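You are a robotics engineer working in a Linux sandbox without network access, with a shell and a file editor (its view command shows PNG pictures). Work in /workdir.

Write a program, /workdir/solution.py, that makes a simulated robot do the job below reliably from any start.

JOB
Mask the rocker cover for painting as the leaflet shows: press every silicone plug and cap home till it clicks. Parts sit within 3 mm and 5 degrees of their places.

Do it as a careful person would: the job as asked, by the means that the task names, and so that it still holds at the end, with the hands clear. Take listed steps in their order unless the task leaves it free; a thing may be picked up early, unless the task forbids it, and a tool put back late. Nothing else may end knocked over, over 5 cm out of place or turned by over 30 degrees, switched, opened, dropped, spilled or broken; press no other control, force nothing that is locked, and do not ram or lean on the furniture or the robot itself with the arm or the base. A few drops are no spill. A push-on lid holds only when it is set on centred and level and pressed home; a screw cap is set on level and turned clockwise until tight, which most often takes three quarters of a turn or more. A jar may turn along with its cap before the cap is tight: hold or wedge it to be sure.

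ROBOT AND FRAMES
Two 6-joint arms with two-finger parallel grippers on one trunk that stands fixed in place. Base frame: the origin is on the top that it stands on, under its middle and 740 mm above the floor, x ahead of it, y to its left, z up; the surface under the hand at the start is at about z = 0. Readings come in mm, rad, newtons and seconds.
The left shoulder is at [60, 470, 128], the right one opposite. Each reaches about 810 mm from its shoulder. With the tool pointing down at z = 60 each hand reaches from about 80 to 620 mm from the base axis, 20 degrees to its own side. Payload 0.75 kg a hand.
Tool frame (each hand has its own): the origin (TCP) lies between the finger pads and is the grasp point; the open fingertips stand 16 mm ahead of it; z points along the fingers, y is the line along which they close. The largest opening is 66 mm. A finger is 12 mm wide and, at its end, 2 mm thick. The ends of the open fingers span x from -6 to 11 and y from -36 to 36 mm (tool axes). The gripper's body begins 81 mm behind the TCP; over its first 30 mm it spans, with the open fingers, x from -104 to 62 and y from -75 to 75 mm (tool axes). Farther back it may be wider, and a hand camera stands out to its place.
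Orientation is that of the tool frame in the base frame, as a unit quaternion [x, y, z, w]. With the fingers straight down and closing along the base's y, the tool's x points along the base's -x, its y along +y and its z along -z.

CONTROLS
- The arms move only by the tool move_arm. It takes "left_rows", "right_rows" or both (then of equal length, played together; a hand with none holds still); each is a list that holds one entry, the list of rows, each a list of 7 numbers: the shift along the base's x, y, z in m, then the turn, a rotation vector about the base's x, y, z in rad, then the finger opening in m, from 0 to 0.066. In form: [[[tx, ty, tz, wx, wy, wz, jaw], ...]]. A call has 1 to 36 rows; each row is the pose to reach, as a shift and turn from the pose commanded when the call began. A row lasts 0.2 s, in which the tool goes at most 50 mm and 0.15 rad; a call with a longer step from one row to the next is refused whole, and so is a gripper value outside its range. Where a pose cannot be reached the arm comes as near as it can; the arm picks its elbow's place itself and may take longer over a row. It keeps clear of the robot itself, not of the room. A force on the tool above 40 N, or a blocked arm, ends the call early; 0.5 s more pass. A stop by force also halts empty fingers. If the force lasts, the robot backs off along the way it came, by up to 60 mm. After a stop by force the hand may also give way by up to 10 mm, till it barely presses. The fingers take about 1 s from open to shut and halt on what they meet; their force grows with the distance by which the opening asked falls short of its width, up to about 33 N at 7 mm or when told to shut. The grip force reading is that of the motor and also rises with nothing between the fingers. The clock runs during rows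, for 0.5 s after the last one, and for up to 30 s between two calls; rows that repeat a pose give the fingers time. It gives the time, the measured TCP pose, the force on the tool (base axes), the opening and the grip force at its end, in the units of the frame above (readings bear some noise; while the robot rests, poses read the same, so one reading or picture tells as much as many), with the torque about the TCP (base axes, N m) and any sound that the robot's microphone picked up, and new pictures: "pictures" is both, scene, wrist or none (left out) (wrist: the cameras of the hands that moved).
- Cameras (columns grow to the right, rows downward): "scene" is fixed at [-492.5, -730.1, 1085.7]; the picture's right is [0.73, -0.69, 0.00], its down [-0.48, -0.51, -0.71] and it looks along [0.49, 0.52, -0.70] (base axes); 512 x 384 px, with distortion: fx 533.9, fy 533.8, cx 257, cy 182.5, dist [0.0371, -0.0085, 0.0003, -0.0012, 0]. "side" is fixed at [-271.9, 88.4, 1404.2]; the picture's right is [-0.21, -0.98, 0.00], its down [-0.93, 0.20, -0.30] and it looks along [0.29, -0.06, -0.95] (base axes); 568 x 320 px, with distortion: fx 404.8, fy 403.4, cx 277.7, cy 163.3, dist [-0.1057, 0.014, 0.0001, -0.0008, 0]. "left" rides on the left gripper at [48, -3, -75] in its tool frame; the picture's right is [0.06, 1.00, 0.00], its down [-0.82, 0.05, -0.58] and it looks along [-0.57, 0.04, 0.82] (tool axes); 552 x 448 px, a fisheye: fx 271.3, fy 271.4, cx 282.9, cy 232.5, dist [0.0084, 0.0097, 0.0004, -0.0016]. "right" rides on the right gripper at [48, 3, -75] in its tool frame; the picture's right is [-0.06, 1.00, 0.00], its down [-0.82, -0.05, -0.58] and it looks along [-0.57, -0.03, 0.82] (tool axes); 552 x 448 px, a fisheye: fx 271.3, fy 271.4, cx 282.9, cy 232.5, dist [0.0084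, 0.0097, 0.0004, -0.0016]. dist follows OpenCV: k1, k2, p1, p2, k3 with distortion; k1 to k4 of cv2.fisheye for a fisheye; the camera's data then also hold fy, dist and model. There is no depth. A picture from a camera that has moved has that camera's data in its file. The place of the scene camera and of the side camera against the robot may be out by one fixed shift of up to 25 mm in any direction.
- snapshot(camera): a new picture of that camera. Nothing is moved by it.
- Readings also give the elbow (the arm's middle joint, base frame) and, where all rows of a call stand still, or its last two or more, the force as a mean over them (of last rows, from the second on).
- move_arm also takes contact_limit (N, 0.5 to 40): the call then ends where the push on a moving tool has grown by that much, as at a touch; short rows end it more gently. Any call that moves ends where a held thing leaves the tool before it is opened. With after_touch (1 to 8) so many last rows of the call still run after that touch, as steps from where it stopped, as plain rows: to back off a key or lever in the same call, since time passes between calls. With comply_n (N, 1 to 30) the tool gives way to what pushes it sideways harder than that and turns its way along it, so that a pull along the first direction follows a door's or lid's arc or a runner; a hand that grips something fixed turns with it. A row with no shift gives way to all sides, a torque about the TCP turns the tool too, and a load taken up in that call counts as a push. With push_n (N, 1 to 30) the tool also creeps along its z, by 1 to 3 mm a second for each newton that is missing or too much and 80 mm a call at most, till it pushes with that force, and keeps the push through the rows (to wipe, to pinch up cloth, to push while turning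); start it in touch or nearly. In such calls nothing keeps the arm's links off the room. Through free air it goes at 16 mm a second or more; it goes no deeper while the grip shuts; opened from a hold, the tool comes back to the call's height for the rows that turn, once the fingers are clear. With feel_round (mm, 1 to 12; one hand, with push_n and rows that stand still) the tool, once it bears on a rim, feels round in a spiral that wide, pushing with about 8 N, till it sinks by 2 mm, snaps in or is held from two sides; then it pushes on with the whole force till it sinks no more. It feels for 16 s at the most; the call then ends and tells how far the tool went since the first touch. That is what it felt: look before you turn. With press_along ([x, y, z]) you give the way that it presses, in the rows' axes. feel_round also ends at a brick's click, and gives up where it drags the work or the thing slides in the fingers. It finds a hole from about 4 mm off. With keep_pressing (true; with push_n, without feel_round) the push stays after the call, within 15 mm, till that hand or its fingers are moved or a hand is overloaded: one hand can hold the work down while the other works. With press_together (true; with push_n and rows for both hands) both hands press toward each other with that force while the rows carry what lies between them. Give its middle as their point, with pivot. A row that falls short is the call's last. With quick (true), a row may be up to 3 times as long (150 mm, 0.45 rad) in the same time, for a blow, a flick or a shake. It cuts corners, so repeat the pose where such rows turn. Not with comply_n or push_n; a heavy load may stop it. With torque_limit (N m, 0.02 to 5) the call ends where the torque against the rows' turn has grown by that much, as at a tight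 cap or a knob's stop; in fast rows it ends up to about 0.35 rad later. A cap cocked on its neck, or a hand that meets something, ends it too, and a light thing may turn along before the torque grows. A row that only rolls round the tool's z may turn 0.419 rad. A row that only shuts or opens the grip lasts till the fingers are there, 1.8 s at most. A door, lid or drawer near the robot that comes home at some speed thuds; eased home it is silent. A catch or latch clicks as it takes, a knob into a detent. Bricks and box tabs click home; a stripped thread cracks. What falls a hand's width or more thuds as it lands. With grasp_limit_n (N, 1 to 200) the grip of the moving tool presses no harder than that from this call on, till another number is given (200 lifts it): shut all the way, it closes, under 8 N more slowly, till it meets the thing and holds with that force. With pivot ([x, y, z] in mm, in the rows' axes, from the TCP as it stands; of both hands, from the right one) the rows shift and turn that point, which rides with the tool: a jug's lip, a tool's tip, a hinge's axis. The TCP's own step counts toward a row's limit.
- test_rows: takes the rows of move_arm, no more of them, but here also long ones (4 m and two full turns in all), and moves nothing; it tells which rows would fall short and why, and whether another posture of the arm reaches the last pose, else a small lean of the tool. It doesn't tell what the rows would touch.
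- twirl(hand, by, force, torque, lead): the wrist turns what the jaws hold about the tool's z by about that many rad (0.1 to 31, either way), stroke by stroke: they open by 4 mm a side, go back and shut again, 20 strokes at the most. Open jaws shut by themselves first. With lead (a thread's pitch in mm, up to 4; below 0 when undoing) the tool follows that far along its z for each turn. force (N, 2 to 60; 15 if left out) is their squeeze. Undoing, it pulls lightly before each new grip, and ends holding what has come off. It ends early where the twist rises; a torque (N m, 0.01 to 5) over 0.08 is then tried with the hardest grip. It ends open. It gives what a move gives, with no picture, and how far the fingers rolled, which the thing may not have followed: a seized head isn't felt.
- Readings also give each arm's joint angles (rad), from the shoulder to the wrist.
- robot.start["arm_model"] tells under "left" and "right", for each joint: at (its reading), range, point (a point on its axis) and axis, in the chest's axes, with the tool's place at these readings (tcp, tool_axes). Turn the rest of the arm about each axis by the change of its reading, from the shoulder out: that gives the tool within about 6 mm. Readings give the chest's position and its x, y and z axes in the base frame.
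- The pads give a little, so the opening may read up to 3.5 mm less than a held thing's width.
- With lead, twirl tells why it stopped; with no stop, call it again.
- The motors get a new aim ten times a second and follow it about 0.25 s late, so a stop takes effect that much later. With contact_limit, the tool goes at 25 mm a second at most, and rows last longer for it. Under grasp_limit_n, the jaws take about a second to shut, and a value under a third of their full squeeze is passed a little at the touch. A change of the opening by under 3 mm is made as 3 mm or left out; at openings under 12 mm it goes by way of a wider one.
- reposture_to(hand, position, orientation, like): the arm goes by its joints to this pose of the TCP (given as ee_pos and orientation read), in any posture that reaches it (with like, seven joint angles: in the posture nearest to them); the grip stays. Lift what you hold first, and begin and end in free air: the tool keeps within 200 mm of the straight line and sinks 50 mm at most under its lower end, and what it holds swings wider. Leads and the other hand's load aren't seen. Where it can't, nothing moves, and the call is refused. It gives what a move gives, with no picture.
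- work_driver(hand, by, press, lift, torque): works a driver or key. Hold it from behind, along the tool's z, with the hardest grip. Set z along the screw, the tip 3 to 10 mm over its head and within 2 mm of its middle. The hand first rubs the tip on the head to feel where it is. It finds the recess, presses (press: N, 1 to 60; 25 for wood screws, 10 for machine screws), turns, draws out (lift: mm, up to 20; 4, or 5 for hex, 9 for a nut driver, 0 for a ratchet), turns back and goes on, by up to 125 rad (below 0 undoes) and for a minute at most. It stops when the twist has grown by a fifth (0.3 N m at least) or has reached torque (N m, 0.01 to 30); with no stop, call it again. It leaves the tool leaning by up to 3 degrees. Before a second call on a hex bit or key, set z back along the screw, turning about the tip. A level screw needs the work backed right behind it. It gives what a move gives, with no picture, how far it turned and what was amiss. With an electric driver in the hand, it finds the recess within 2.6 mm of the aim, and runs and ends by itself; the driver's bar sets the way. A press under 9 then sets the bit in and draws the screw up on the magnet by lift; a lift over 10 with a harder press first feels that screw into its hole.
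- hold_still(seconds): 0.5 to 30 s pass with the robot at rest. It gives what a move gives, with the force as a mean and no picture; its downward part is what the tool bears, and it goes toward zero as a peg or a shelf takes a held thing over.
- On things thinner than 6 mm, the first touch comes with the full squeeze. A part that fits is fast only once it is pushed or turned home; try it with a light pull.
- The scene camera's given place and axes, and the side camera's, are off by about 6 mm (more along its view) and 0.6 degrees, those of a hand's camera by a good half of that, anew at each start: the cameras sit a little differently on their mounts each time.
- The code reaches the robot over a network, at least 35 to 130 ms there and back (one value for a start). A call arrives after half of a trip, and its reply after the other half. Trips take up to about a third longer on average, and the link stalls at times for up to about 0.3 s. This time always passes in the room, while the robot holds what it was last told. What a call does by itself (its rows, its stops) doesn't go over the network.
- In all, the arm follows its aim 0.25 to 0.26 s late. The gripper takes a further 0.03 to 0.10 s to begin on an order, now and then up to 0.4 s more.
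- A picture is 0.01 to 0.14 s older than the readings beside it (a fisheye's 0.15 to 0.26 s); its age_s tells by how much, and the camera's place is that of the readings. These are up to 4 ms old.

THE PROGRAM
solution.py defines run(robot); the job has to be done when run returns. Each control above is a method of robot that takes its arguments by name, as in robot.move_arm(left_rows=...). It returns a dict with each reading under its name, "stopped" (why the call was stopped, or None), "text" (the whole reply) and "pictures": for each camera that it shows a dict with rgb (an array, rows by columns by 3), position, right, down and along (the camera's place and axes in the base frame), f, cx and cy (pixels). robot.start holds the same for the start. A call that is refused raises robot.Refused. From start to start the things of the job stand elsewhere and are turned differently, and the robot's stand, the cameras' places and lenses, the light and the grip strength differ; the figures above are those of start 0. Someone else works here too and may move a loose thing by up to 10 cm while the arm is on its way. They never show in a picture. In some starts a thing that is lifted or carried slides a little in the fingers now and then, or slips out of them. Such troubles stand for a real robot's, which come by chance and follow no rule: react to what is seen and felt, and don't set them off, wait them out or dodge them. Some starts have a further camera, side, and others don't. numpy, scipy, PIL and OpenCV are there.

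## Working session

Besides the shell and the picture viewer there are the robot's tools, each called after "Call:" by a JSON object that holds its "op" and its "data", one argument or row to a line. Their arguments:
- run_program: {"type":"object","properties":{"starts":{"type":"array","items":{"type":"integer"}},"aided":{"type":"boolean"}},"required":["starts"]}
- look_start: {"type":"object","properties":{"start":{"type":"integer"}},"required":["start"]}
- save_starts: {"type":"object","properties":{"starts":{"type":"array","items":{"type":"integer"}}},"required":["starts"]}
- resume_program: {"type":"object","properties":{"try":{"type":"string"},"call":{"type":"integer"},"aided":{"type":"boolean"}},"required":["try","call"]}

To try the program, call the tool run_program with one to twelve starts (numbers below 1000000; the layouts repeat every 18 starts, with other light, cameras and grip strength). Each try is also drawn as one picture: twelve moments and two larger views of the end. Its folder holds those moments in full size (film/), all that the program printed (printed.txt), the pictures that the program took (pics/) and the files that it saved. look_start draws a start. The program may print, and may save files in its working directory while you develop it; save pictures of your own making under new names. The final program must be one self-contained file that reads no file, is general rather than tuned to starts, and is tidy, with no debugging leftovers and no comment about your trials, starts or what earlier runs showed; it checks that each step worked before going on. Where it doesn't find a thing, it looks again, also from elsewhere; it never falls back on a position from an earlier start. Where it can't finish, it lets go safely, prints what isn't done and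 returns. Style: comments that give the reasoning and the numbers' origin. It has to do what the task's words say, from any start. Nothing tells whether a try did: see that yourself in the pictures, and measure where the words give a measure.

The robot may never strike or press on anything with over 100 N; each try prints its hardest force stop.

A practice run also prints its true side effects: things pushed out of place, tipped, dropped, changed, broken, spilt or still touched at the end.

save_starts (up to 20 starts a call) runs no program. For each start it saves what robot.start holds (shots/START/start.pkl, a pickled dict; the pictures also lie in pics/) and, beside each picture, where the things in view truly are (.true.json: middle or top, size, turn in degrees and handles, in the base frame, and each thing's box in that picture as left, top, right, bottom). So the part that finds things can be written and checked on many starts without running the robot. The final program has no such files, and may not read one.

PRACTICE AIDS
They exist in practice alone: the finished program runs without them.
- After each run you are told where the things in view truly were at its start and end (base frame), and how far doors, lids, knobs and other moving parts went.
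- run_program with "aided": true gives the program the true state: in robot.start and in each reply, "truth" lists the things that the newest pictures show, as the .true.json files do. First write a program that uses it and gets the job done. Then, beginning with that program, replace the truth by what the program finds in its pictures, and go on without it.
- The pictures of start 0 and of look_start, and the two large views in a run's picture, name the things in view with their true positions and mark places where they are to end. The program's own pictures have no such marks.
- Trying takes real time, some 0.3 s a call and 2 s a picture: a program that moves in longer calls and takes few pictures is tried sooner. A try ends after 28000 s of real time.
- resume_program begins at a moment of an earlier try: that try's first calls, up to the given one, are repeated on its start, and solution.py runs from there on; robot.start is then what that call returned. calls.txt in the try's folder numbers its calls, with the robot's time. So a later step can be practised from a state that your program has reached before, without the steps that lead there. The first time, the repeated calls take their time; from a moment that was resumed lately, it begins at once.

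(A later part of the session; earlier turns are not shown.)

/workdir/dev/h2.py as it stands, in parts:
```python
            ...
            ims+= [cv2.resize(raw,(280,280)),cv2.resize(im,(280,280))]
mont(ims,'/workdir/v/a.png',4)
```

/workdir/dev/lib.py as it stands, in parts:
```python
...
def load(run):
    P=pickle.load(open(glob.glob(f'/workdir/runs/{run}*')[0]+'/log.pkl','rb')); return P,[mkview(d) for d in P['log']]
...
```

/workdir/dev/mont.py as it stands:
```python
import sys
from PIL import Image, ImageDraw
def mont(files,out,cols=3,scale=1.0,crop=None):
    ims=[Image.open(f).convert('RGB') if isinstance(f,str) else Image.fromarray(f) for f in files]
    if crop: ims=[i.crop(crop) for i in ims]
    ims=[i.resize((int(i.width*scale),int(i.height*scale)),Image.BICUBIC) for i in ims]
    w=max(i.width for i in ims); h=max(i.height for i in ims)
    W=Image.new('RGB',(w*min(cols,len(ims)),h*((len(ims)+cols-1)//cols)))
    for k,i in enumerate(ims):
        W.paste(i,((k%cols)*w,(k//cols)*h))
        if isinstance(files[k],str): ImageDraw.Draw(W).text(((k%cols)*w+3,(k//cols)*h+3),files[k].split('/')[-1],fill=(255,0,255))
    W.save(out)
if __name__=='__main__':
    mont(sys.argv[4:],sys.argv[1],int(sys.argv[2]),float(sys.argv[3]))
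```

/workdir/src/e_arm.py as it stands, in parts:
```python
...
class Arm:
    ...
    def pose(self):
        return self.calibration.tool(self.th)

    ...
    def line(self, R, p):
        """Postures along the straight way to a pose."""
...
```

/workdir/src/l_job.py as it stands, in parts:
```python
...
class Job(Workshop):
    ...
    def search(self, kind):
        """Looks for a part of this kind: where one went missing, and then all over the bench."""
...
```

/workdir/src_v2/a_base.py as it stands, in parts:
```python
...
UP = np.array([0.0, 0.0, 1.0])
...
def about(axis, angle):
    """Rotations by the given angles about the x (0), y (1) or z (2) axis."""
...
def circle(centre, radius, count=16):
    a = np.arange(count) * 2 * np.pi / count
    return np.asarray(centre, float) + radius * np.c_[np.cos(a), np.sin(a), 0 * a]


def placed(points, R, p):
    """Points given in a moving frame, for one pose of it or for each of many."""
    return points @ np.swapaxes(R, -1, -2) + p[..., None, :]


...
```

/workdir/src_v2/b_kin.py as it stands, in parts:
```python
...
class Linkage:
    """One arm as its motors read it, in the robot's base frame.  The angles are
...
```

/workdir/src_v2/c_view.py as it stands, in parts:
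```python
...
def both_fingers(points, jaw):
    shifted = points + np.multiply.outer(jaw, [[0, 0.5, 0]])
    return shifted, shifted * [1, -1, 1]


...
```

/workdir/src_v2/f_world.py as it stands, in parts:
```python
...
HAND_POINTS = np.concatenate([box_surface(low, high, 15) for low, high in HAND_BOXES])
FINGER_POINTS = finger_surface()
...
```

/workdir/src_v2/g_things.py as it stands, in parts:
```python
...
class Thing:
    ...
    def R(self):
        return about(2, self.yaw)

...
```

```bash
cd /workdir/dev; cat > s2.py <<'E'
from lib2 import *
import re
T=pickle.load(open('/workdir/runs/029_start37/tests.pkl','rb')); st=T['start']
LK={s:Linkage(st['arm_model'][s],st['chest position']) for s in('left','right')}
B=[];F=[]
for s,path,t in T['out']:
    lk=LK[s]; n=len(path)
    m=re.search(r'\(row (\d+): ([^;]*); short by ([\d.]+) mm and ([\d.]+)',t)
    k=int(m[1])-1 if m else n
    for th in path[5:k]: F.append((s,th))
    if m and k>=6 and 'body' in m[2]:
        f=float(m[3])/20
        if f<=1 and float(m[4])<0.02: B.append((s,path[k]+f*(path[k-1]-path[k])))
    elif m and 'joint' in m[2]: print(s,k,path[k],m[2]) if len(B)<20 else 0
print(len(B),len(F))
pickle.dump((B,F,LK['right'].shoulder),open('bf.pkl','wb'))
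PT=np.concatenate([HAND_POINTS,*both_fingers(FINGER_POINTS[::4],66.)])
def feat(s,th):
    lk=LK[s]; R,p=lk.pose(th); q=placed(PT,R,p)-lk.shoulder
    up=(about(2,th[0])@about(1,th[1]))[:,2]; t=np.clip(q@up,0,300); du=np.linalg.norm(q-t[:,None]*up,axis=1)
    t2=np.clip(q[:,2],-128,0); db=np.linalg.norm(q-t2[:,None]*UP,axis=1)
    i,j=du.argmin(),db.argmin()
    return du[i],t[i],PT[i],db[j],q[j,2],PT[j],np.hypot(*(p-lk.shoulder)[:2]),p[2]
if __name__=='__main__':
    np.set_printoptions(precision=0)
    for s,th in B[:45]:
        f=feat(s,th); print('up %.0f at %.0f'%f[:2],f[2],' base %.0f z %.0f'%f[3:5],f[5],'tcp r %.0f z %.0f'%f[6:],np.round(th,2).tolist())
    fb=np.array([[feat(*b)[i] for i in(0,3)] for b in B]); ff=np.array([[feat(*b)[i] for i in(0,3)] for b in F])
    print(np.percentile(fb,[0,10,50,90,100],axis=0).T,np.percentile(ff,[0,1,5,10,50],axis=0).T)
E
python s2.py
```

```text
right 5 [ 0.92 -0.18  1.91  0.52  1.84 -2.24] joint 6 at its end (1 is at the shoulder)
right 5 [ 0.79 -0.33  1.68 -0.03  1.67 -2.88] joint 6 at its end (1 is at the shoulder)
right 5 [ 0.75 -0.78  2.26 -0.21  1.28 -2.63] joint 6 at its end (1 is at the shoulder)
right 4 [ 1.03 -0.7   2.03 -0.19  1.3  -2.27] joint 6 at its end (1 is at the shoulder)
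right 4 [ 0.87 -0.51  2.02 -0.02  1.55 -2.42] joint 6 at its end (1 is at the shoulder)
right 5 [ 0.61 -0.49  1.94 -0.29  1.08 -2.66] joint 6 at its end (1 is at the shoulder)
121 5576
up 81 at 0 [ 16.  76. -75.]  base 81 z 37 [ 16.  76. -75.] tcp r 151 z 96 [0.6, -0.63, 2.59, 0.24, 1.21, -1.77]
up 98 at 0 [-106.  -24. -140.]  base 96 z -15 [-106.  -24. -140.] tcp r 240 z 17 [1.17, -0.25, 2.69, 0.37, 0.42, 2.37]
up 69 at 38 [  16.   76. -104.]  base 79 z 13 [ 63.  13. -98.] tcp r 173 z 140 [-0.48, -0.88, 2.85, 0.97, 1.5, -2.0]
up 64 at 0 [-27. -60. -48.]  base 64 z 25 [-27. -60. -48.] tcp r 124 z 105 [1.15, -0.76, 2.61, -0.02, 1.3, 1.91]
up 83 at 0 [ 63. -13. -98.]  base 83 z 15 [ 63. -13. -98.] tcp r 155 z 59 [0.8, -0.67, 2.75, -0.15, 0.91, 0.72]
up 88 at 0 [-16.  76. -75.]  base 88 z 20 [-16.  76. -75.] tcp r 152 z 81 [0.62, -0.26, 2.57, 0.53, 1.38, -2.54]
up 100 at 0 [ 17. -60. -48.]  base 98 z -41 [  5. -35.  18.] tcp r 136 z 96 [-0.01, -0.17, 2.47, 0.4, 1.56, 0.42]
up 85 at 0 [ 17. -60. -48.]  base 85 z 18 [ 17. -60. -48.] tcp r 132 z 98 [0.01, -0.34, 2.53, 0.4, 1.49, 0.54]
up 71 at 0 [ 16. -76. -75.]  base 71 z 47 [ 16. -76. -75.] tcp r 130 z 99 [0.87, -0.72, 2.61, 0.05, 1.26, 1.32]
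up 72 at 0 [ 16.  76. -90.]  base 72 z 20 [ 16.  76. -90.] tcp r 163 z 79 [-0.48, -0.56, 2.7, 0.57, 1.15, -1.99]
up 112 at 0 [ 63.  13. -98.]  base 107 z -30 [ 63.  13. -98.] tcp r 199 z 25 [0.55, -0.45, 2.8, 0.16, 0.49, -0.36]
up 94 at 0 [-16.  76. -75.]  base 94 z 14 [-16.  76. -75.] tcp r 167 z 67 [0.74, -0.48, 2.6, 0.04, 1.04, -2.01]
up 94 at 0 [-27. -60. -48.]  base 94 z 25 [-27. -60. -48.] tcp r 152 z 99 [0.85, -0.52, 2.53, -0.26, 1.3, 2.22]
up 96 at 0 [ 16.  76. -75.]  base 96 z 2 [ 16.  76. -75.] tcp r 171 z 54 [1.08, -0.37, 2.6, -0.31, 1.04, -1.02]
up 47 at 0 [ 17.  60. -48.]  base 47 z 10 [ 17.  60. -48.] tcp r 112 z 104 [-0.68, -0.74, 2.68, 0.42, 1.46, -2.18]
up 65 at 24 [ 16.  76. -90.]  base 69 z 36 [ 16.  76. -75.] tcp r 142 z 113 [-0.56, -0.94, 2.77, 0.64, 1.37, -1.74]
up 70 at 0 [ 63. -13. -98.]  base 70 z 13 [ 63. -13. -98.] tcp r 177 z 146 [1.04, -1.04, 2.9, -1.04, 1.5, 1.87]
up 91 at 0 [ -5. -76. -75.]  base 91 z 9 [ -5. -76. -75.] tcp r 166 z 62 [0.33, -0.49, 2.62, 0.0, 1.01, 1.62]
up 88 at 0 [-27. -60. -48.]  base 88 z 18 [-27. -60. -48.] tcp r 145 z 97 [0.6, -0.62, 2.57, -0.05, 1.23, 2.34]
up 64 at 0 [ 63.  13. -98.]  base 63 z -12 [ 63.  13. -98.] tcp r 155 z 75 [-0.12, -0.92, 2.91, 0.71, 1.08, -1.62]
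up 90 at 0 [ 63.  13. -98.]  base 86 z -25 [ 63.  13. -98.] tcp r 186 z 41 [0.23, -0.67, 2.88, 0.19, 0.51, -0.36]
up 105 at 0 [ -5. -44.  -3.]  base 99 z -38 [ -4. -33.  18.] tcp r 132 z 101 [1.11, -0.18, 2.41, -0.27, 1.6, 2.82]
up 88 at 0 [ 16.  76. -90.]  base 88 z 3 [ 16.  76. -90.] tcp r 178 z 63 [-0.64, -0.4, 2.67, 0.61, 1.08, -2.13]
up 47 at 14 [ 16.  76. -75.]  base 49 z 38 [ 16.  76. -75.] tcp r 127 z 120 [-0.95, -0.7, 2.7, 0.6, 1.56, -2.24]
up 60 at 0 [-16. -76. -75.]  base 60 z 35 [-16. -76. -75.] tcp r 128 z 104 [0.39, -0.66, 2.65, 0.44, 1.4, 1.0]
up 56 at 0 [-12.  58. -35.]  base 56 z 10 [-12.  58. -35.] tcp r 113 z 102 [0.09, -0.77, 2.63, 0.14, 1.34, -2.0]
up 67 at 0 [ -16.  -76. -104.]  base 67 z 22 [ -16.  -76. -104.] tcp r 172 z 83 [-1.09, -0.71, 2.85, 0.82, 1.12, 1.21]
up 46 at 0 [-85.  22. -87.]  base 46 z 16 [-85.  22. -87.] tcp r 127 z 111 [0.88, -1.06, 2.77, -0.52, 1.36, -1.65]
up 51 at 0 [ 63.  13. -98.]  base 51 z 17 [ 63.  13. -98.] tcp r 136 z 68 [-0.22, -0.91, 2.82, 0.12, 0.97, -0.41]
up 70 at 0 [  25.   28. -158.]  base 70 z 42 [  25.   28. -158.] tcp r 181 z 67 [-0.43, -0.91, 2.97, 0.8, 0.72, -1.33]
up 86 at 0 [-16. -76. -75.]  base 86 z 11 [-16. -76. -75.] tcp r 153 z 68 [-0.41, -0.65, 2.7, 0.16, 1.0, 2.08]
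up 103 at 0 [  16.   76. -104.]  base 101 z -18 [  16.   76. -104.] tcp r 199 z 27 [0.11, -0.27, 2.73, 0.75, 0.8, -2.06]
up 94 at 0 [  16.  -76. -104.]  base 94 z 14 [  16.  -76. -104.] tcp r 183 z 55 [1.27, -0.58, 2.78, -0.55, 0.81, 1.44]
up 78 at 0 [ 63.  13. -82.]  base 78 z 53 [ 63.  13. -82.] tcp r 120 z 100 [0.14, -0.78, 2.63, 0.0, 1.28, -0.37]
up 72 at 0 [  16.   76. -104.]  base 72 z -7 [  16.   76. -104.] tcp r 184 z 81 [0.2, -0.22, 2.78, 0.96, 1.32, -2.58]
up 67 at 0 [ 17. -60. -48.]  base 67 z 20 [ 17. -60. -48.] tcp r 122 z 100 [-0.94, -0.47, 2.61, 0.45, 1.48, 0.65]
up 110 at 0 [ 17. -60. -48.]  base 108 z -42 [  8. -33.  18.] tcp r 139 z 100 [-0.29, -0.43, 2.48, 0.17, 1.4, 0.45]
up 70 at 0 [-27. -60. -48.]  base 70 z 21 [-27. -60. -48.] tcp r 117 z 100 [0.66, -0.75, 2.62, -0.03, 1.31, 2.51]
up 57 at 15 [ 16.  76. -90.]  base 59 z 29 [ 16.  76. -75.] tcp r 152 z 119 [0.14, -0.66, 2.75, 0.76, 1.49, -2.21]
up 55 at 0 [ 16.  76. -75.]  base 55 z 20 [ 16.  76. -75.] tcp r 130 z 101 [0.1, -0.53, 2.68, 0.56, 1.47, -2.39]
up 85 at 0 [-27.  60. -48.]  base 85 z 30 [-27.  60. -48.] tcp r 122 z 104 [-0.05, -0.55, 2.53, 0.15, 1.42, -2.65]
up 102 at 0 [ -8. -51. -18.]  base 100 z -35 [ -2. -38.  12.] tcp r 136 z 101 [1.13, -0.21, 2.43, -0.32, 1.56, 2.75]
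up 70 at 0 [ 17.  60. -48.]  base 70 z 24 [ 17.  60. -48.] tcp r 125 z 101 [0.6, -0.64, 2.59, -0.23, 1.35, -0.92]
up 102 at 0 [ 8. 33. 18.]  base 95 z -36 [ 8. 33. 18.] tcp r 129 z 99 [0.21, -0.11, 2.39, -0.24, 1.63, -0.25]
up 59 at 0 [ 17. -60. -48.]  base 59 z 23 [ 17. -60. -48.] tcp r 114 z 101 [0.4, -0.75, 2.63, 0.19, 1.35, 1.09]
[[ 32.  56.  77. 102. 176.]
 [ 32.  56.  79. 100. 177.]] [[ 33.  64.  84.  98. 165.]
 [ 33.  65.  85.  99. 167.]]
```

```bash
cd /workdir/dev; cat > s3.py <<'E'
from lib2 import *
T=pickle.load(open('/workdir/runs/029_start37/tests.pkl','rb')); st=T['start']
LK={s:Linkage(st['arm_model'][s],st['chest position']) for s in('left','right')}
B,F,_=pickle.load(open('bf.pkl','rb'))
ims=[]
for d in (0,40,80,120):
    im=np.full((330,330,3),255,np.uint8)
    for S,c,r in ((F,(170,170,170),1),(B,(0,0,255),2)):
        for s,th in S:
            lk=LK[s]; R,p=lk.pose(th); q=p-d*R[:,2]; cv2.circle(im,(int(np.hypot(*(q-lk.shoulder)[:2])*1.2),int(330-q[2]*1.2)),r,c,-1)
    for v in range(0,300,50): cv2.line(im,(int(v*1.2),0),(int(v*1.2),330),(255,200,200)); cv2.line(im,(0,int(330-v*1.2)),(330,int(330-v*1.2)),(255,200,200))
    cv2.putText(im,str(d),(5,20),0,0.6,(0,0,0)); ims.append(im)
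cv2.imwrite('/workdir/v/a.png',np.hstack(ims))
E
python s3.py
```

```text
(no output)
```

View /workdir/v/a.png

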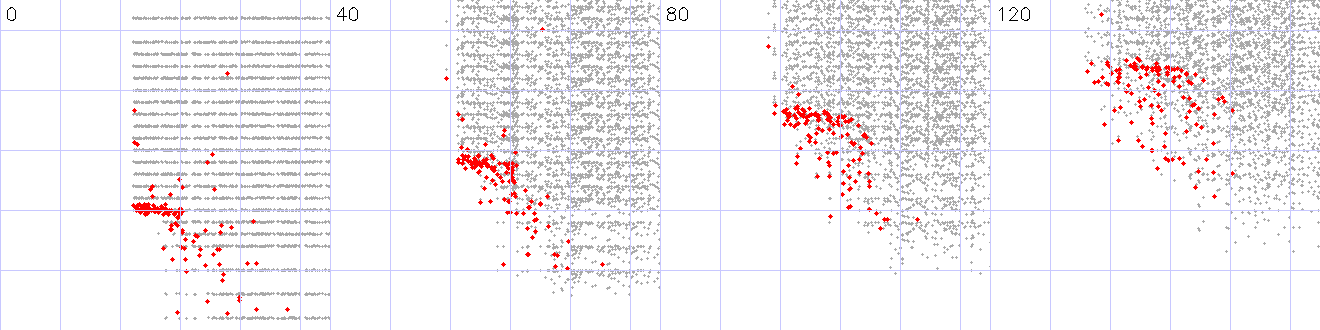

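```bash
cd /workdir/dev; cat > s4.py <<'E'
from lib2 import *
T=pickle.load(open('/workdir/runs/029_start37/tests.pkl','rb')); st=T['start']
LK={s:Linkage(st['arm_model'][s],st['chest position']) for s in('left','right')}
B,F,_=pickle.load(open('bf.pkl','rb'))
PT=np.concatenate([HAND_POINTS,*both_fingers(FINGER_POINTS[::4],66.)])
def pts(S): return np.array([(placed(PT,*LK[s].pose(th))-LK[s].shoulder*[1,1,0])*[1,1 if s=='right' else -1,1] for s,th in S])
qf=pts(F+B).reshape(-1,3); qb=pts(B)
ims=[]
for z0,z1 in ((0,30),(30,60),(60,78),(85,120),(120,160),(160,220)):
    im=np.full((300,220,3),255,np.uint8); q=qf[(qf[:,2]>z0)&(qf[:,2]<z1)]
    u=np.c_[q[:,0]+30,200-q[:,1]].astype(int); u=u[(u>=0).all(1)&(u<[220,300]).all(1)]; im[u[:,1],u[:,0]]=120
    for r in (50,100,150): cv2.circle(im,(30,200),r,(255,150,150))
    cv2.putText(im,f'{z0}-{z1}',(5,290),0,0.5,(0,0,255)); ims.append(im)
cv2.imwrite('/workdir/v/a.png',np.hstack(ims))
r=np.hypot(qf[:,0],qf[:,1])
print([(z,int(np.percentile(r[(qf[:,2]>z)&(qf[:,2]<z+10)],0.01))) for z in range(0,260,10)])
E
python s4.py
```

```text
[(0, 120), (10, 120), (20, 120), (30, 118), (40, 118), (50, 117), (60, 113), (70, 109), (80, 76), (90, 74), (100, 69), (110, 65), (120, 50), (130, 46), (140, 41), (150, 38), (160, 29), (170, 23), (180, 19), (190, 16), (200, 18), (210, 15), (220, 13), (230, 14), (240, 13), (250, 14)]
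```

View /workdir/v/a.png

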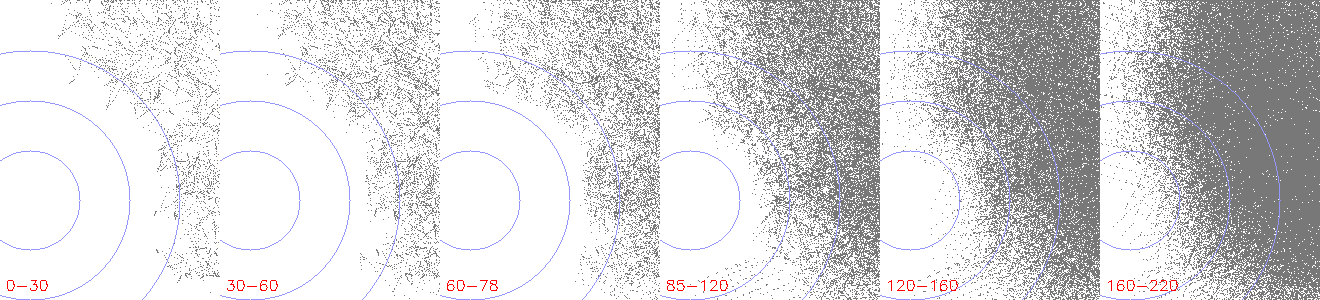

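```bash
cd /workdir/dev; cat > s5.py <<'E'
from lib2 import *
T=pickle.load(open('/workdir/runs/029_start37/tests.pkl','rb')); st=T['start']
LK={s:Linkage(st['arm_model'][s],st['chest position']) for s in('left','right')}
B,F,_=pickle.load(open('bf.pkl','rb'))
PT=np.concatenate([HAND_POINTS,*both_fingers(FINGER_POINTS[::4],66.)])
def pts(S): return np.array([(placed(PT,*LK[s].pose(th))-LK[s].shoulder*[1,1,0]) for s,th in S])
def dist(q,r0,z0):
    a=np.hypot(q[...,0],q[...,1])-r0; b=q[...,2]-z0
    return np.hypot(np.maximum(a,0),np.maximum(b,0))+np.minimum(np.maximum(a,b),0)
qb,qf=pts(B),pts(F); d=dist(qb,120,78); df=dist(qf,120,78).min(1)
np.set_printoptions(precision=0)
print(np.percentile(d.min(1),[0,10,25,50,75,90,100]),np.percentile(df,[0,1,2,5,10]))
for i in np.argsort(-d.min(1))[:42]:
    j=d[i].argmin(); s,th=B[i]; R,p=LK[s].pose(th); print('%.0f'%d[i,j],PT[j],qb[i,j],np.round(th,2).tolist(),R.T@(LK[s].shoulder-p))
E
python s5.py
```

```text
[ -8.  -1.   2.   4.   7.  16. 128.] [-5.  2.  5. 15. 31.]
128 [ 8. 33. 18.] [ 122. -120.  195.] [-1.31, -0.76, 2.3, 0.37, 1.4, -1.08] [170. 118.  18.]
88 [ 8. 33. 18.] [ 79.  51. 166.] [-1.09, -0.79, 2.58, 0.63, 1.92, -2.26] [ 86.  90. -13.]
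62 [ 8. 33. 18.] [ 63.  60. 140.] [-0.66, -0.52, 2.59, 0.57, 1.83, -2.52] [ 43. 107. -12.]
61 [ 8. 33. 18.] [ 82.  35. 139.] [-1.01, -0.44, 2.6, 0.59, 1.84, -2.57] [ 40. 110. -14.]
55 [ 63. -13. -82.] [ 80.  -0. 133.] [1.04, -1.04, 2.9, -1.04, 1.5, 1.87] [ 100.  -59. -136.]
54 [ 63. -13. -82.] [106.  19. 132.] [-0.48, -0.88, 2.85, 0.97, 1.5, -2.0] [  93.   82. -121.]
48 [-106.  -24.  -97.] [ 77.   3. 126.] [-0.35, -1.04, 2.81, -0.59, 0.94, -2.1] [-127.   47. -117.]
33 [ 8. 33. 18.] [124.  57. 107.] [-0.86, -0.86, 2.75, 0.73, 1.45, -1.93] [ 84.  95. -80.]
29 [ 8. 33. 18.] [ 14. 135. 102.] [0.14, -0.66, 2.75, 0.76, 1.49, -2.21] [ 61. 113. -82.]
24 [ 8. 33. 18.] [ 98.  38. 102.] [-0.95, -0.7, 2.7, 0.6, 1.56, -2.24] [ 46. 107. -51.]
22 [-4. 33. 18.] [113.  17. 100.] [1.3, -1.01, 2.74, -0.52, 1.41, -1.55] [-83.  73. -59.]
19 [ 8. 33. 18.] [104.  77.  94.] [-0.56, -0.94, 2.77, 0.64, 1.37, -1.74] [ 85.  82. -80.]
16 [-4. 33. 18.] [116. -31.  94.] [0.88, -1.06, 2.77, -0.52, 1.36, -1.65] [-87.  64. -69.]
16 [ 17. -60. -48.] [108.  39.  94.] [1.03, -0.04, 2.61, -0.84, 1.46, 2.67] [  -9. -174.  -73.]
15 [ 17.  60. -48.] [95. 64. 93.] [-0.34, -0.17, 2.74, 0.98, 1.34, -2.6] [  16.  158. -117.]
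13 [ 17. -60. -48.] [97. 72. 91.] [1.27, -0.58, 2.78, -0.55, 0.81, 1.44] [ 100. -112. -128.]
12 [ 18.  38. -35.] [129. -20.  84.] [-0.64, -0.4, 2.67, 0.61, 1.08, -2.13] [ 26. 164. -92.]
12 [ 18.  38. -35.] [ 50. 120.  84.] [0.2, -0.22, 2.78, 0.96, 1.32, -2.58] [  17.  146. -120.]
11 [-4. 33. 18.] [  54. -112.   89.] [0.06, -0.87, 2.77, -0.61, 1.36, -1.3] [-72.  92. -77.]
9 [  8. -33.  18.] [25. 93. 87.] [1.15, -0.76, 2.61, -0.02, 1.3, 1.91] [ -38. -118.  -23.]
9 [ 53.  13. -72.] [104.  26.  87.] [-0.19, -0.67, 2.89, 0.9, 0.94, -1.87] [  79.   96. -148.]
9 [ -4. -33.  18.] [ 47. 109.  87.] [0.8, -0.97, 2.69, 0.06, 1.23, 2.84] [-111.  -24.  -45.]
9 [ 8. 33. 18.] [29. 79. 87.] [1.04, -0.82, 2.63, 0.07, 1.31, -1.34] [ 40. 109. -26.]
9 [ 53. -13. -72.] [104. -22.  87.] [-0.43, -0.91, 2.97, 0.8, 0.72, -1.33] [  92.   46. -160.]
9 [ -4. -33.  18.] [31. 94. 87.] [0.39, -0.66, 2.65, 0.44, 1.4, 1.0] [ -19. -123.  -38.]
8 [-106.  -24.  -97.] [ 26. -73.  86.] [-1.09, -0.71, 2.85, 0.82, 1.12, 1.21] [ -74. -102. -125.]
7 [ 8. 33. 18.] [93. -0. 85.] [-0.11, -0.35, 2.48, 0.2, 1.55, -2.82] [-85.  76.  25.]
7 [ 8. 33. 18.] [103.  -5.  85.] [-0.05, -0.55, 2.53, 0.15, 1.42, -2.65] [-90.  85.   2.]
7 [ 8. 33. 18.] [78. 23. 85.] [-0.68, -0.74, 2.68, 0.42, 1.46, -2.18] [ 20. 106. -38.]
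7 [ 53. -13. -72.] [119.  -3.  85.] [0.17, -0.47, 2.78, 0.12, 0.66, -0.47] [ 143.   52. -133.]
7 [ 8. 33. 18.] [101. -30.  85.] [-0.3, -0.68, 2.58, 0.1, 1.28, -2.03] [-40. 130. -21.]
7 [  8. -33.  18.] [ 48. -73.  85.] [-0.86, -0.77, 2.62, -0.12, 1.31, 1.78] [  -2. -120.  -25.]
6 [  8. -33.  18.] [89. 17. 84.] [0.69, -0.93, 2.69, -0.14, 1.29, 0.99] [ 80. -73. -39.]
6 [ 8. 33. 18.] [92. 25. 84.] [-0.33, -0.92, 2.69, 0.22, 1.28, -1.19] [ 77.  82. -44.]
6 [-4. 33. 18.] [102.   3.  84.] [0.21, -0.11, 2.39, -0.24, 1.63, -0.25] [90. 84. 49.]
6 [ 8. 33. 18.] [110.  -3.  84.] [0.12, -0.56, 2.54, 0.08, 1.42, -2.85] [-109.   51.    4.]
6 [ 8. 33. 18.] [95. -5. 84.] [-0.04, -0.61, 2.56, 0.14, 1.42, -2.63] [-83.  82.  -3.]
6 [ -4. -33.  18.] [90. -6. 84.] [-0.94, -0.47, 2.61, 0.45, 1.48, 0.65] [  15. -122.  -24.]
6 [ 12.  62. -62.] [102.  73.  75.] [0.11, -0.27, 2.73, 0.75, 0.8, -2.06] [  47.  166. -142.]
6 [ 8. 33. 18.] [80. 17. 84.] [0.09, -0.77, 2.63, 0.14, 1.34, -2.0] [-22. 112. -23.]
6 [-4. 33. 18.] [93.  5. 84.] [0.29, -0.49, 2.53, -0.24, 1.45, -0.54] [ 71. 102.   2.]
5 [ 53. -13. -72.] [110.  14.  83.] [0.23, -0.67, 2.88, 0.19, 0.51, -0.36] [ 129.   22. -158.]
```

```bash
cd /workdir/dev; cat >> s5.py <<'E'
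print('---')
def up(S):
    o=[]
    for s,th in S:
        lk=LK[s]; R,p=lk.pose(th); q=placed(PT,R,p)-lk.shoulder
        u=(about(2,th[0])@about(1,th[1]))[:,2]; t=np.clip(q@u,0,300); o.append(np.linalg.norm(q-t[:,None]*u,axis=1).min())
    return np.array(o)
ub,uf=up(B),up(F); db=d.min(1)
for m in (3,6,9,12):
    for r in (0,65,75,85):
        print(m,r,'missed',((db>m)&(ub>r)).sum(),'lost %.1f%%'%(100*((df<m)|(uf<r)).mean()),end=' | ')
    print()
for i in np.flatnonzero((db>7)&(ub>75)): print(db[i],ub[i],B[i][0],np.round(B[i][1],2).tolist())
q=qb[np.arange(len(d)),d.argmin(1)]; side=q[:,2]<70; print(np.c_[np.degrees(np.arctan2(np.abs(q[side,1]),q[side,0])),np.hypot(q[side,0],q[side,1]),q[side,2]].round().astype(int).tolist())
E
python s5.py | sed -n '/---/,$p'
```

```text
---
3 0 missed 83 lost 1.2% | 3 65 missed 55 lost 2.2% | 3 75 missed 40 lost 3.8% | 3 85 missed 26 lost 6.1% | 
6 0 missed 37 lost 2.1% | 6 65 missed 21 lost 2.9% | 6 75 missed 13 lost 4.4% | 6 85 missed 7 lost 6.5% | 
9 0 missed 22 lost 2.7% | 9 65 missed 12 lost 3.4% | 9 75 missed 6 lost 4.9% | 9 85 missed 4 lost 6.9% | 
12 0 missed 17 lost 3.4% | 12 65 missed 10 lost 4.1% | 12 75 missed 5 lost 5.5% | 12 85 missed 4 lost 7.5% | 
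12.15095824444337 88.1816027524009 right [-0.64, -0.4, 2.67, 0.61, 1.08, -2.13]
13.280873349769688 94.47450506917109 right [1.27, -0.58, 2.78, -0.55, 0.81, 1.44]
7.032123019766502 84.90257110749438 right [-0.05, -0.55, 2.53, 0.15, 1.42, -2.65]
9.338412961697685 78.76497661246223 right [-0.19, -0.67, 2.89, 0.9, 0.94, -1.87]
15.412268494344858 83.0913854957732 right [-0.34, -0.17, 2.74, 0.98, 1.34, -2.6]
7.149519782541887 89.5385938562563 right [-0.11, -0.35, 2.48, 0.2, 1.55, -2.82]
15.821657428795163 98.0733700536286 left [1.03, -0.04, 2.61, -0.84, 1.46, 2.67]
127.60446966839612 176.07855631325134 left [-1.31, -0.76, 2.3, 0.37, 1.4, -1.08]
[[7, 125, 55], [10, 119, 36], [76, 112, 67], [0, 116, 69]]
```

```bash
cd /workdir; cat src/h_parts.py; grep -n "def both_fingers" -A8 src/c_view.py; cat dev/sub.py
```

```text
# ---------------------------------------------------------------------------
# The plugs and caps: found by colour, and measured by their outlines
# ---------------------------------------------------------------------------
@dataclass(eq=False)
class Part:
    kind: Kind
    centre: np.ndarray
    axis: np.ndarray               # from the tip to the top; UP once it is seated
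    support: float = 0.0           # the share of its outline that the pictures bore out
    failures: int = 0              # how often it could not be taken
    relaid: int = 0                # how often it was laid down again
    tries: int = 0                 # how often it was brought to a place
    end_seen: bool = False         # whether a close look has told a cap's open end

    def at(self, height):
        """The point on its axis this far from the tip."""
        return self.centre + (height - self.kind.length / 2) * self.axis

    def outline(self):
        kind = self.kind
        ring = circle((0, 0, 0), 1.008, 20)[:, :2] @ np.array(across(self.axis))
        profile = ((0, kind.r_tip), (kind.length - kind.chamfer, kind.r_top), (kind.length, kind.r_top - kind.chamfer))
        return np.concatenate([self.at(height) + radius * ring for height, radius in profile])

    def distance(self, points):
        """Roughly how far points lie outside it."""
        along = (points - self.centre) @ self.axis
        aside = np.linalg.norm(points - self.centre - along[..., None] * self.axis, axis=-1)
        radius = np.interp(along / self.kind.length, (-0.5, 0.5), (self.kind.r_tip, self.kind.r_top))
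        return np.maximum(np.abs(along) - self.kind.length / 2, aside - radius)

    def moved(self, R, p):
        return replace(self, centre=R @ self.centre + p, axis=R @ self.axis)


def at_rest(part, ground, angle=0.07, height=2.5):
    """Pictures leave a part's tilt and height open by a few degrees and a millimetre.  If
    it is that near to standing or lying on level ground, then that is what it does."""
    kind, rise = part.kind, np.arcsin(np.clip(part.axis[2], -1, 1))
    for rest in (np.pi / 2, -np.pi / 2, np.arctan2(kind.r_top - kind.r_tip, kind.length)):
        if abs(rise - rest) < angle:
            part = replace(part, axis=np.r_[unit(part.axis[:2]) * np.cos(rest), np.sin(rest)])
    above = part.outline()[:, 2].min() - np.median(ground.height(part.outline()))
    return replace(part, centre=part.centre - above * UP) if abs(above) < height else part


def silhouette(outline, eye):
    """The corners of a convex body's outline as seen from the eye, relative to the eye."""
    local = outline - eye
    ahead = unit(local.mean(0))
    flat = local @ np.array(across(ahead)).T / (local @ ahead)[:, None]
    return local[cv2.convexHull(flat.astype(np.float32), returnPoints=False)[:, 0]]


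def outline_errors(part, outline, eye, rays, outward):
    """How far (mm) each ray passes outside the part, the direction in which it does,
    the point of the part that it grazes, and whether the two outlines run alike there."""
    a = silhouette(outline, eye)
    b = np.roll(a, -1, 0)
    normals = unit(np.cross(a, b))
    normals *= -np.sign(normals @ (part.centre - eye))[:, None]
    side = (rays @ normals.T).argmax(1)
    a, b, normals = a[side], b[side], normals[side]
    off_a, off_b = (v - rays * (v * rays).sum(1)[:, None] for v in (a, b))
    t = (off_a * (off_a - off_b)).sum(1) / (((off_a - off_b) ** 2).sum(1) + 1e-9)
    grazed = a + np.clip(t, 0, 1)[:, None] * (b - a)
    errors = (rays * normals).sum(1) * np.linalg.norm(grazed, axis=1)
    return errors, normals, grazed + eye, (outward * normals).sum(1) > 0.75


def fit_part(guess, views, reach=6.0, spread=(20.0, 1.0), steps=8):
    """Moves the guess onto the outlines in the views; `reach` is how far off it may be,
    and `spread` (mm, rad) how firmly it is held to.  Each view may be a little off, too.
    Errors inward count least, as whatever hides a part makes its outline smaller."""
    part = replace(guess)
    size = np.hypot(part.kind.length / 2, part.kind.r_top) + 1.5 * reach
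    data = []
    for view in views:
        rays, outward = view.contour(part.kind)
        near = rays @ unit(part.centre - view.p) > np.cos(size / np.linalg.norm(part.centre - view.p))
        data.append((rays[near], outward[near], np.linalg.norm(part.centre - view.p) / view.focal[0]))
    x = np.zeros(6 + 3 * len(views))
    prior = np.linalg.inv(block_diag(np.diag(np.repeat(spread, 3) ** 2), *[view.doubt(part.centre) for view in views]))
    matched = np.zeros(len(views))
    for scale in np.geomspace(reach, 0.4, steps):
        normal, pull, outline = prior.copy(), prior @ x, part.outline()
        for k, (view, (rays, outward, pixel)) in enumerate(zip(views, data)):
            if len(rays) > 5:
                own = 6 + 3 * k + np.arange(3)
                errors, normals, grazed, alike = outline_errors(part, outline, view.p + x[own], rays, outward)
                width = max(scale, 0.6 * pixel) * np.where(errors < 0, 0.7, 1.0)
                weight = alike / (1 + (errors / width) ** 2) ** 2 / (pixel + 0.5 * scale) ** 2
                jac = np.c_[-normals, np.cross(normals, grazed - part.centre), normals]
                columns = np.r_[np.arange(6), own]
                normal[np.ix_(columns, columns)] += jac.T @ (jac * weight[:, None])
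                pull[columns] += jac.T @ (weight * errors)
                matched[k] = (alike * np.exp(-(errors / (0.9 * pixel + 0.2)) ** 2)).sum() * 1.1 * pixel
        normal[3:6, 3:6] += 1e4 * np.outer(part.axis, part.axis)       # its roll is of no account
        step = -np.linalg.solve(normal, pull)
        x += step
        part.centre, part.axis = part.centre + step[:3], turn(step[3:6]) @ part.axis
    part.covariance = np.linalg.inv(normal)[:6, :6]
    lengths = np.array([visible_outline(part, view) for view in views])
    part.supports = np.minimum(1, matched / (lengths + 8))
    part.support = np.minimum(matched, lengths).sum() / (lengths.sum() + 8)
    return part


def visible_outline(part, view):
    """The length in mm of the part's outline that no finger hides."""
    a = silhouette(part.outline(), view.p)
    b = np.roll(a, -1, 0)
    points = (a + np.array([0.15, 0.5, 0.85])[:, None, None] * (b - a)).reshape(-1, 3)
    shown = view.shows(points + view.p).reshape(3, -1).mean(0)
    return (shown * np.linalg.norm(np.cross(unit(a), b), axis=1)).sum()


def end_in_view(cap, view):
    """Whether the end of a cap that faces the camera is the open one; None if it can't be
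    told.  The closed end is an even face; the open one is darker within its rim."""
    sign = np.sign(cap.axis @ (view.p - cap.centre))
    end = cap.centre + sign * cap.kind.length / 2 * cap.axis
    ring = circle((0, 0, 0), cap.kind.r_top, 16)[:, :2] @ np.array(across(cap.axis))
    inner = end + np.concatenate([0.15 * ring, 0.35 * ring, 0.55 * ring])
    if not view.shows(inner).all():
        return None
    channel = np.argmax(cap.kind.tint)
    body = np.zeros_like(view.hidden)
    view.paint(body, silhouette(cap.outline(), view.p)[::2] + view.p)
    values = view.sample(view.smooth, view.project(inner))[:, channel]
    darkness = np.percentile(values, 25) / np.percentile(view.smooth[body > 0, channel], 60)
    unevenness = values.std() / values.mean()
    LOG_END(cap, view, sign, darkness, unevenness)
    return darkness < 0.22 or unevenness > 0.25


def strangers(view, known, around, radius):
    """The area (mm2) of coloured patches near a point that no known part accounts for."""
    mask = np.zeros_like(view.hidden)
    for part in known:
        if np.linalg.norm(part.centre - around) < radius + 90:
            view.paint(mask, silhouette(part.outline(), view.p)[::2] + view.p)
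    mask = (view.colours > 0) & (cv2.dilate(mask, np.ones((13, 13), np.uint8)) == 0)
    rows, cols = np.nonzero(cv2.morphologyEx(mask.astype(np.uint8), cv2.MORPH_OPEN, np.ones((5, 5), np.uint8)))
    near = np.linalg.norm(view.on_plane(np.c_[cols, rows], around[2]) - around, axis=1) < radius
    return near.sum() * (np.linalg.norm(view.p - around) / view.focal[0]) ** 2


def coloured_cells(kind, views, ground, around, radius):
    """Cells of 3 mm, at resting height above the ground, that show this kind's colour
    in some view; and for each view, whether it speaks for or against each cell.
    It says nothing of a cell behind a finger, another part or the ground."""
    label = KINDS.index(kind) + 1
    cells = [np.array([around + 5 * UP]) / 3]
    for view in views:
        rows, cols = np.nonzero(view.colours[::2, ::2] == label)
        rays = view.rays(2.0 * np.c_[cols, rows])
        rays = rays[rays[:, 2] < -0.2]
        points = view.p + rays * ((np.arange(3, 85, 3.0)[:, None] - view.p[2]) / rays[:, 2])[..., None]
        above = points[..., 2] - ground.height(points)
        near = np.linalg.norm((points - around)[..., :2], axis=-1) < radius
        cells.append(np.round(points[near & (above > 0) & (above < 38)] / 3))
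    cells = 3 * np.unique(np.concatenate(cells), axis=0)[:30000]
    colours = np.array([view.sample(view.colours, view.project(cells)) for view in views])
    clear = np.array([view.shows(cells) & in_sight(ground, view.p, cells) for view in views])
    return cells, colours == label, (colours == 0) & clear


def find_parts(kind, views, ground, around, radius, known=()):
    """The parts of one kind, other than the known ones, within `radius` mm of a point."""
    every, votes, against = coloured_cells(kind, views, ground, around, radius)
    axes = np.r_[circle((0, 0, 0), 1.0, 8), [UP, -UP]]

    def explain(part):
        for view, vote in zip(views, votes):
            mask = np.zeros_like(view.hidden)
            view.paint(mask, silhouette(part.outline(), view.p)[::2] + view.p)
            vote &= view.sample(cv2.dilate(mask, np.ones((7, 7), np.uint8)), view.project(every)) == 0

    parts = []
    for part in known:
        if part.kind is kind:
            explain(part)
    for _ in range(2 * len(kind.places) + 4):
        cells = every[(votes.sum(0) >= 2) & (votes.sum(0) >= 2.3 * against.sum(0))]
        if len(cells) < 12:
            break
        tree = cKDTree(cells)
        densest = cells[tree.query_ball_point(cells, kind.length / 2, return_length=True).argmax()]
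        lump = cells[tree.query_ball_point(densest, 0.75 * kind.length)]
        middle = lump.mean(0)
        showing = sorted((v for v in views if v.shows(middle[None])[0]), key=lambda v: np.linalg.norm(v.p - middle))[:6]
        # A lump may be two parts that touch, so its sides are tried as well as its middle.
        spreads, directions = np.linalg.eigh(np.cov(lump.T) if len(lump) > 3 else np.eye(3))
        seeds = [middle] + [middle + s * np.sqrt(spreads[k]) * directions[:, k] for k in (2, 1) for s in (-1, 1)]
        best = Part(kind, middle, UP)
        for seed in seeds if len(showing) >= 2 else ():
            fits = [fit_part(Part(kind, seed, axis), showing[:4], 8.0) for axis in axes]
            fit = max(fits, key=lambda f: f.support)
            fits = [fit_part(Part(kind, fit.centre, s * fit.axis), showing, 3.0) for s in (1, -1)]
            best = max(fits + [best], key=lambda f: f.support)
            if best.support > 0.68:
                break
        apart = all(part.distance(best.centre) > 0.5 * kind.r_tip for part in [*known, *parts])
        LOG_FIND(best, len(lump), apart)
        if best.support > 0.42 and apart and best.outline()[:, 2].min() > -5:
            parts.append(best)
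            explain(best)
        votes[:, np.linalg.norm(every - densest, axis=1) < 0.3 * kind.length] = False
    return parts
19:def both_fingers(points, jaw):
20-    shifted = points + np.multiply.outer(jaw, [[0, 0.5, 0]])
21-    return shifted, shifted * [1, -1, 1]
22-
23-
24-class View:
25-    """A fisheye picture with the pose (R, p) from which it was taken."""
26-
27-    def __init__(self, picture, th, jaw, gains=1.0):
def sub(path,*pairs):
    path='/workdir/'+path; s=open(path).read()
    for a,b in pairs:
        assert s.count(a)==1,(path,a,s.count(a))
        s=s.replace(a,b)
    open(path,'w').write(s)
```

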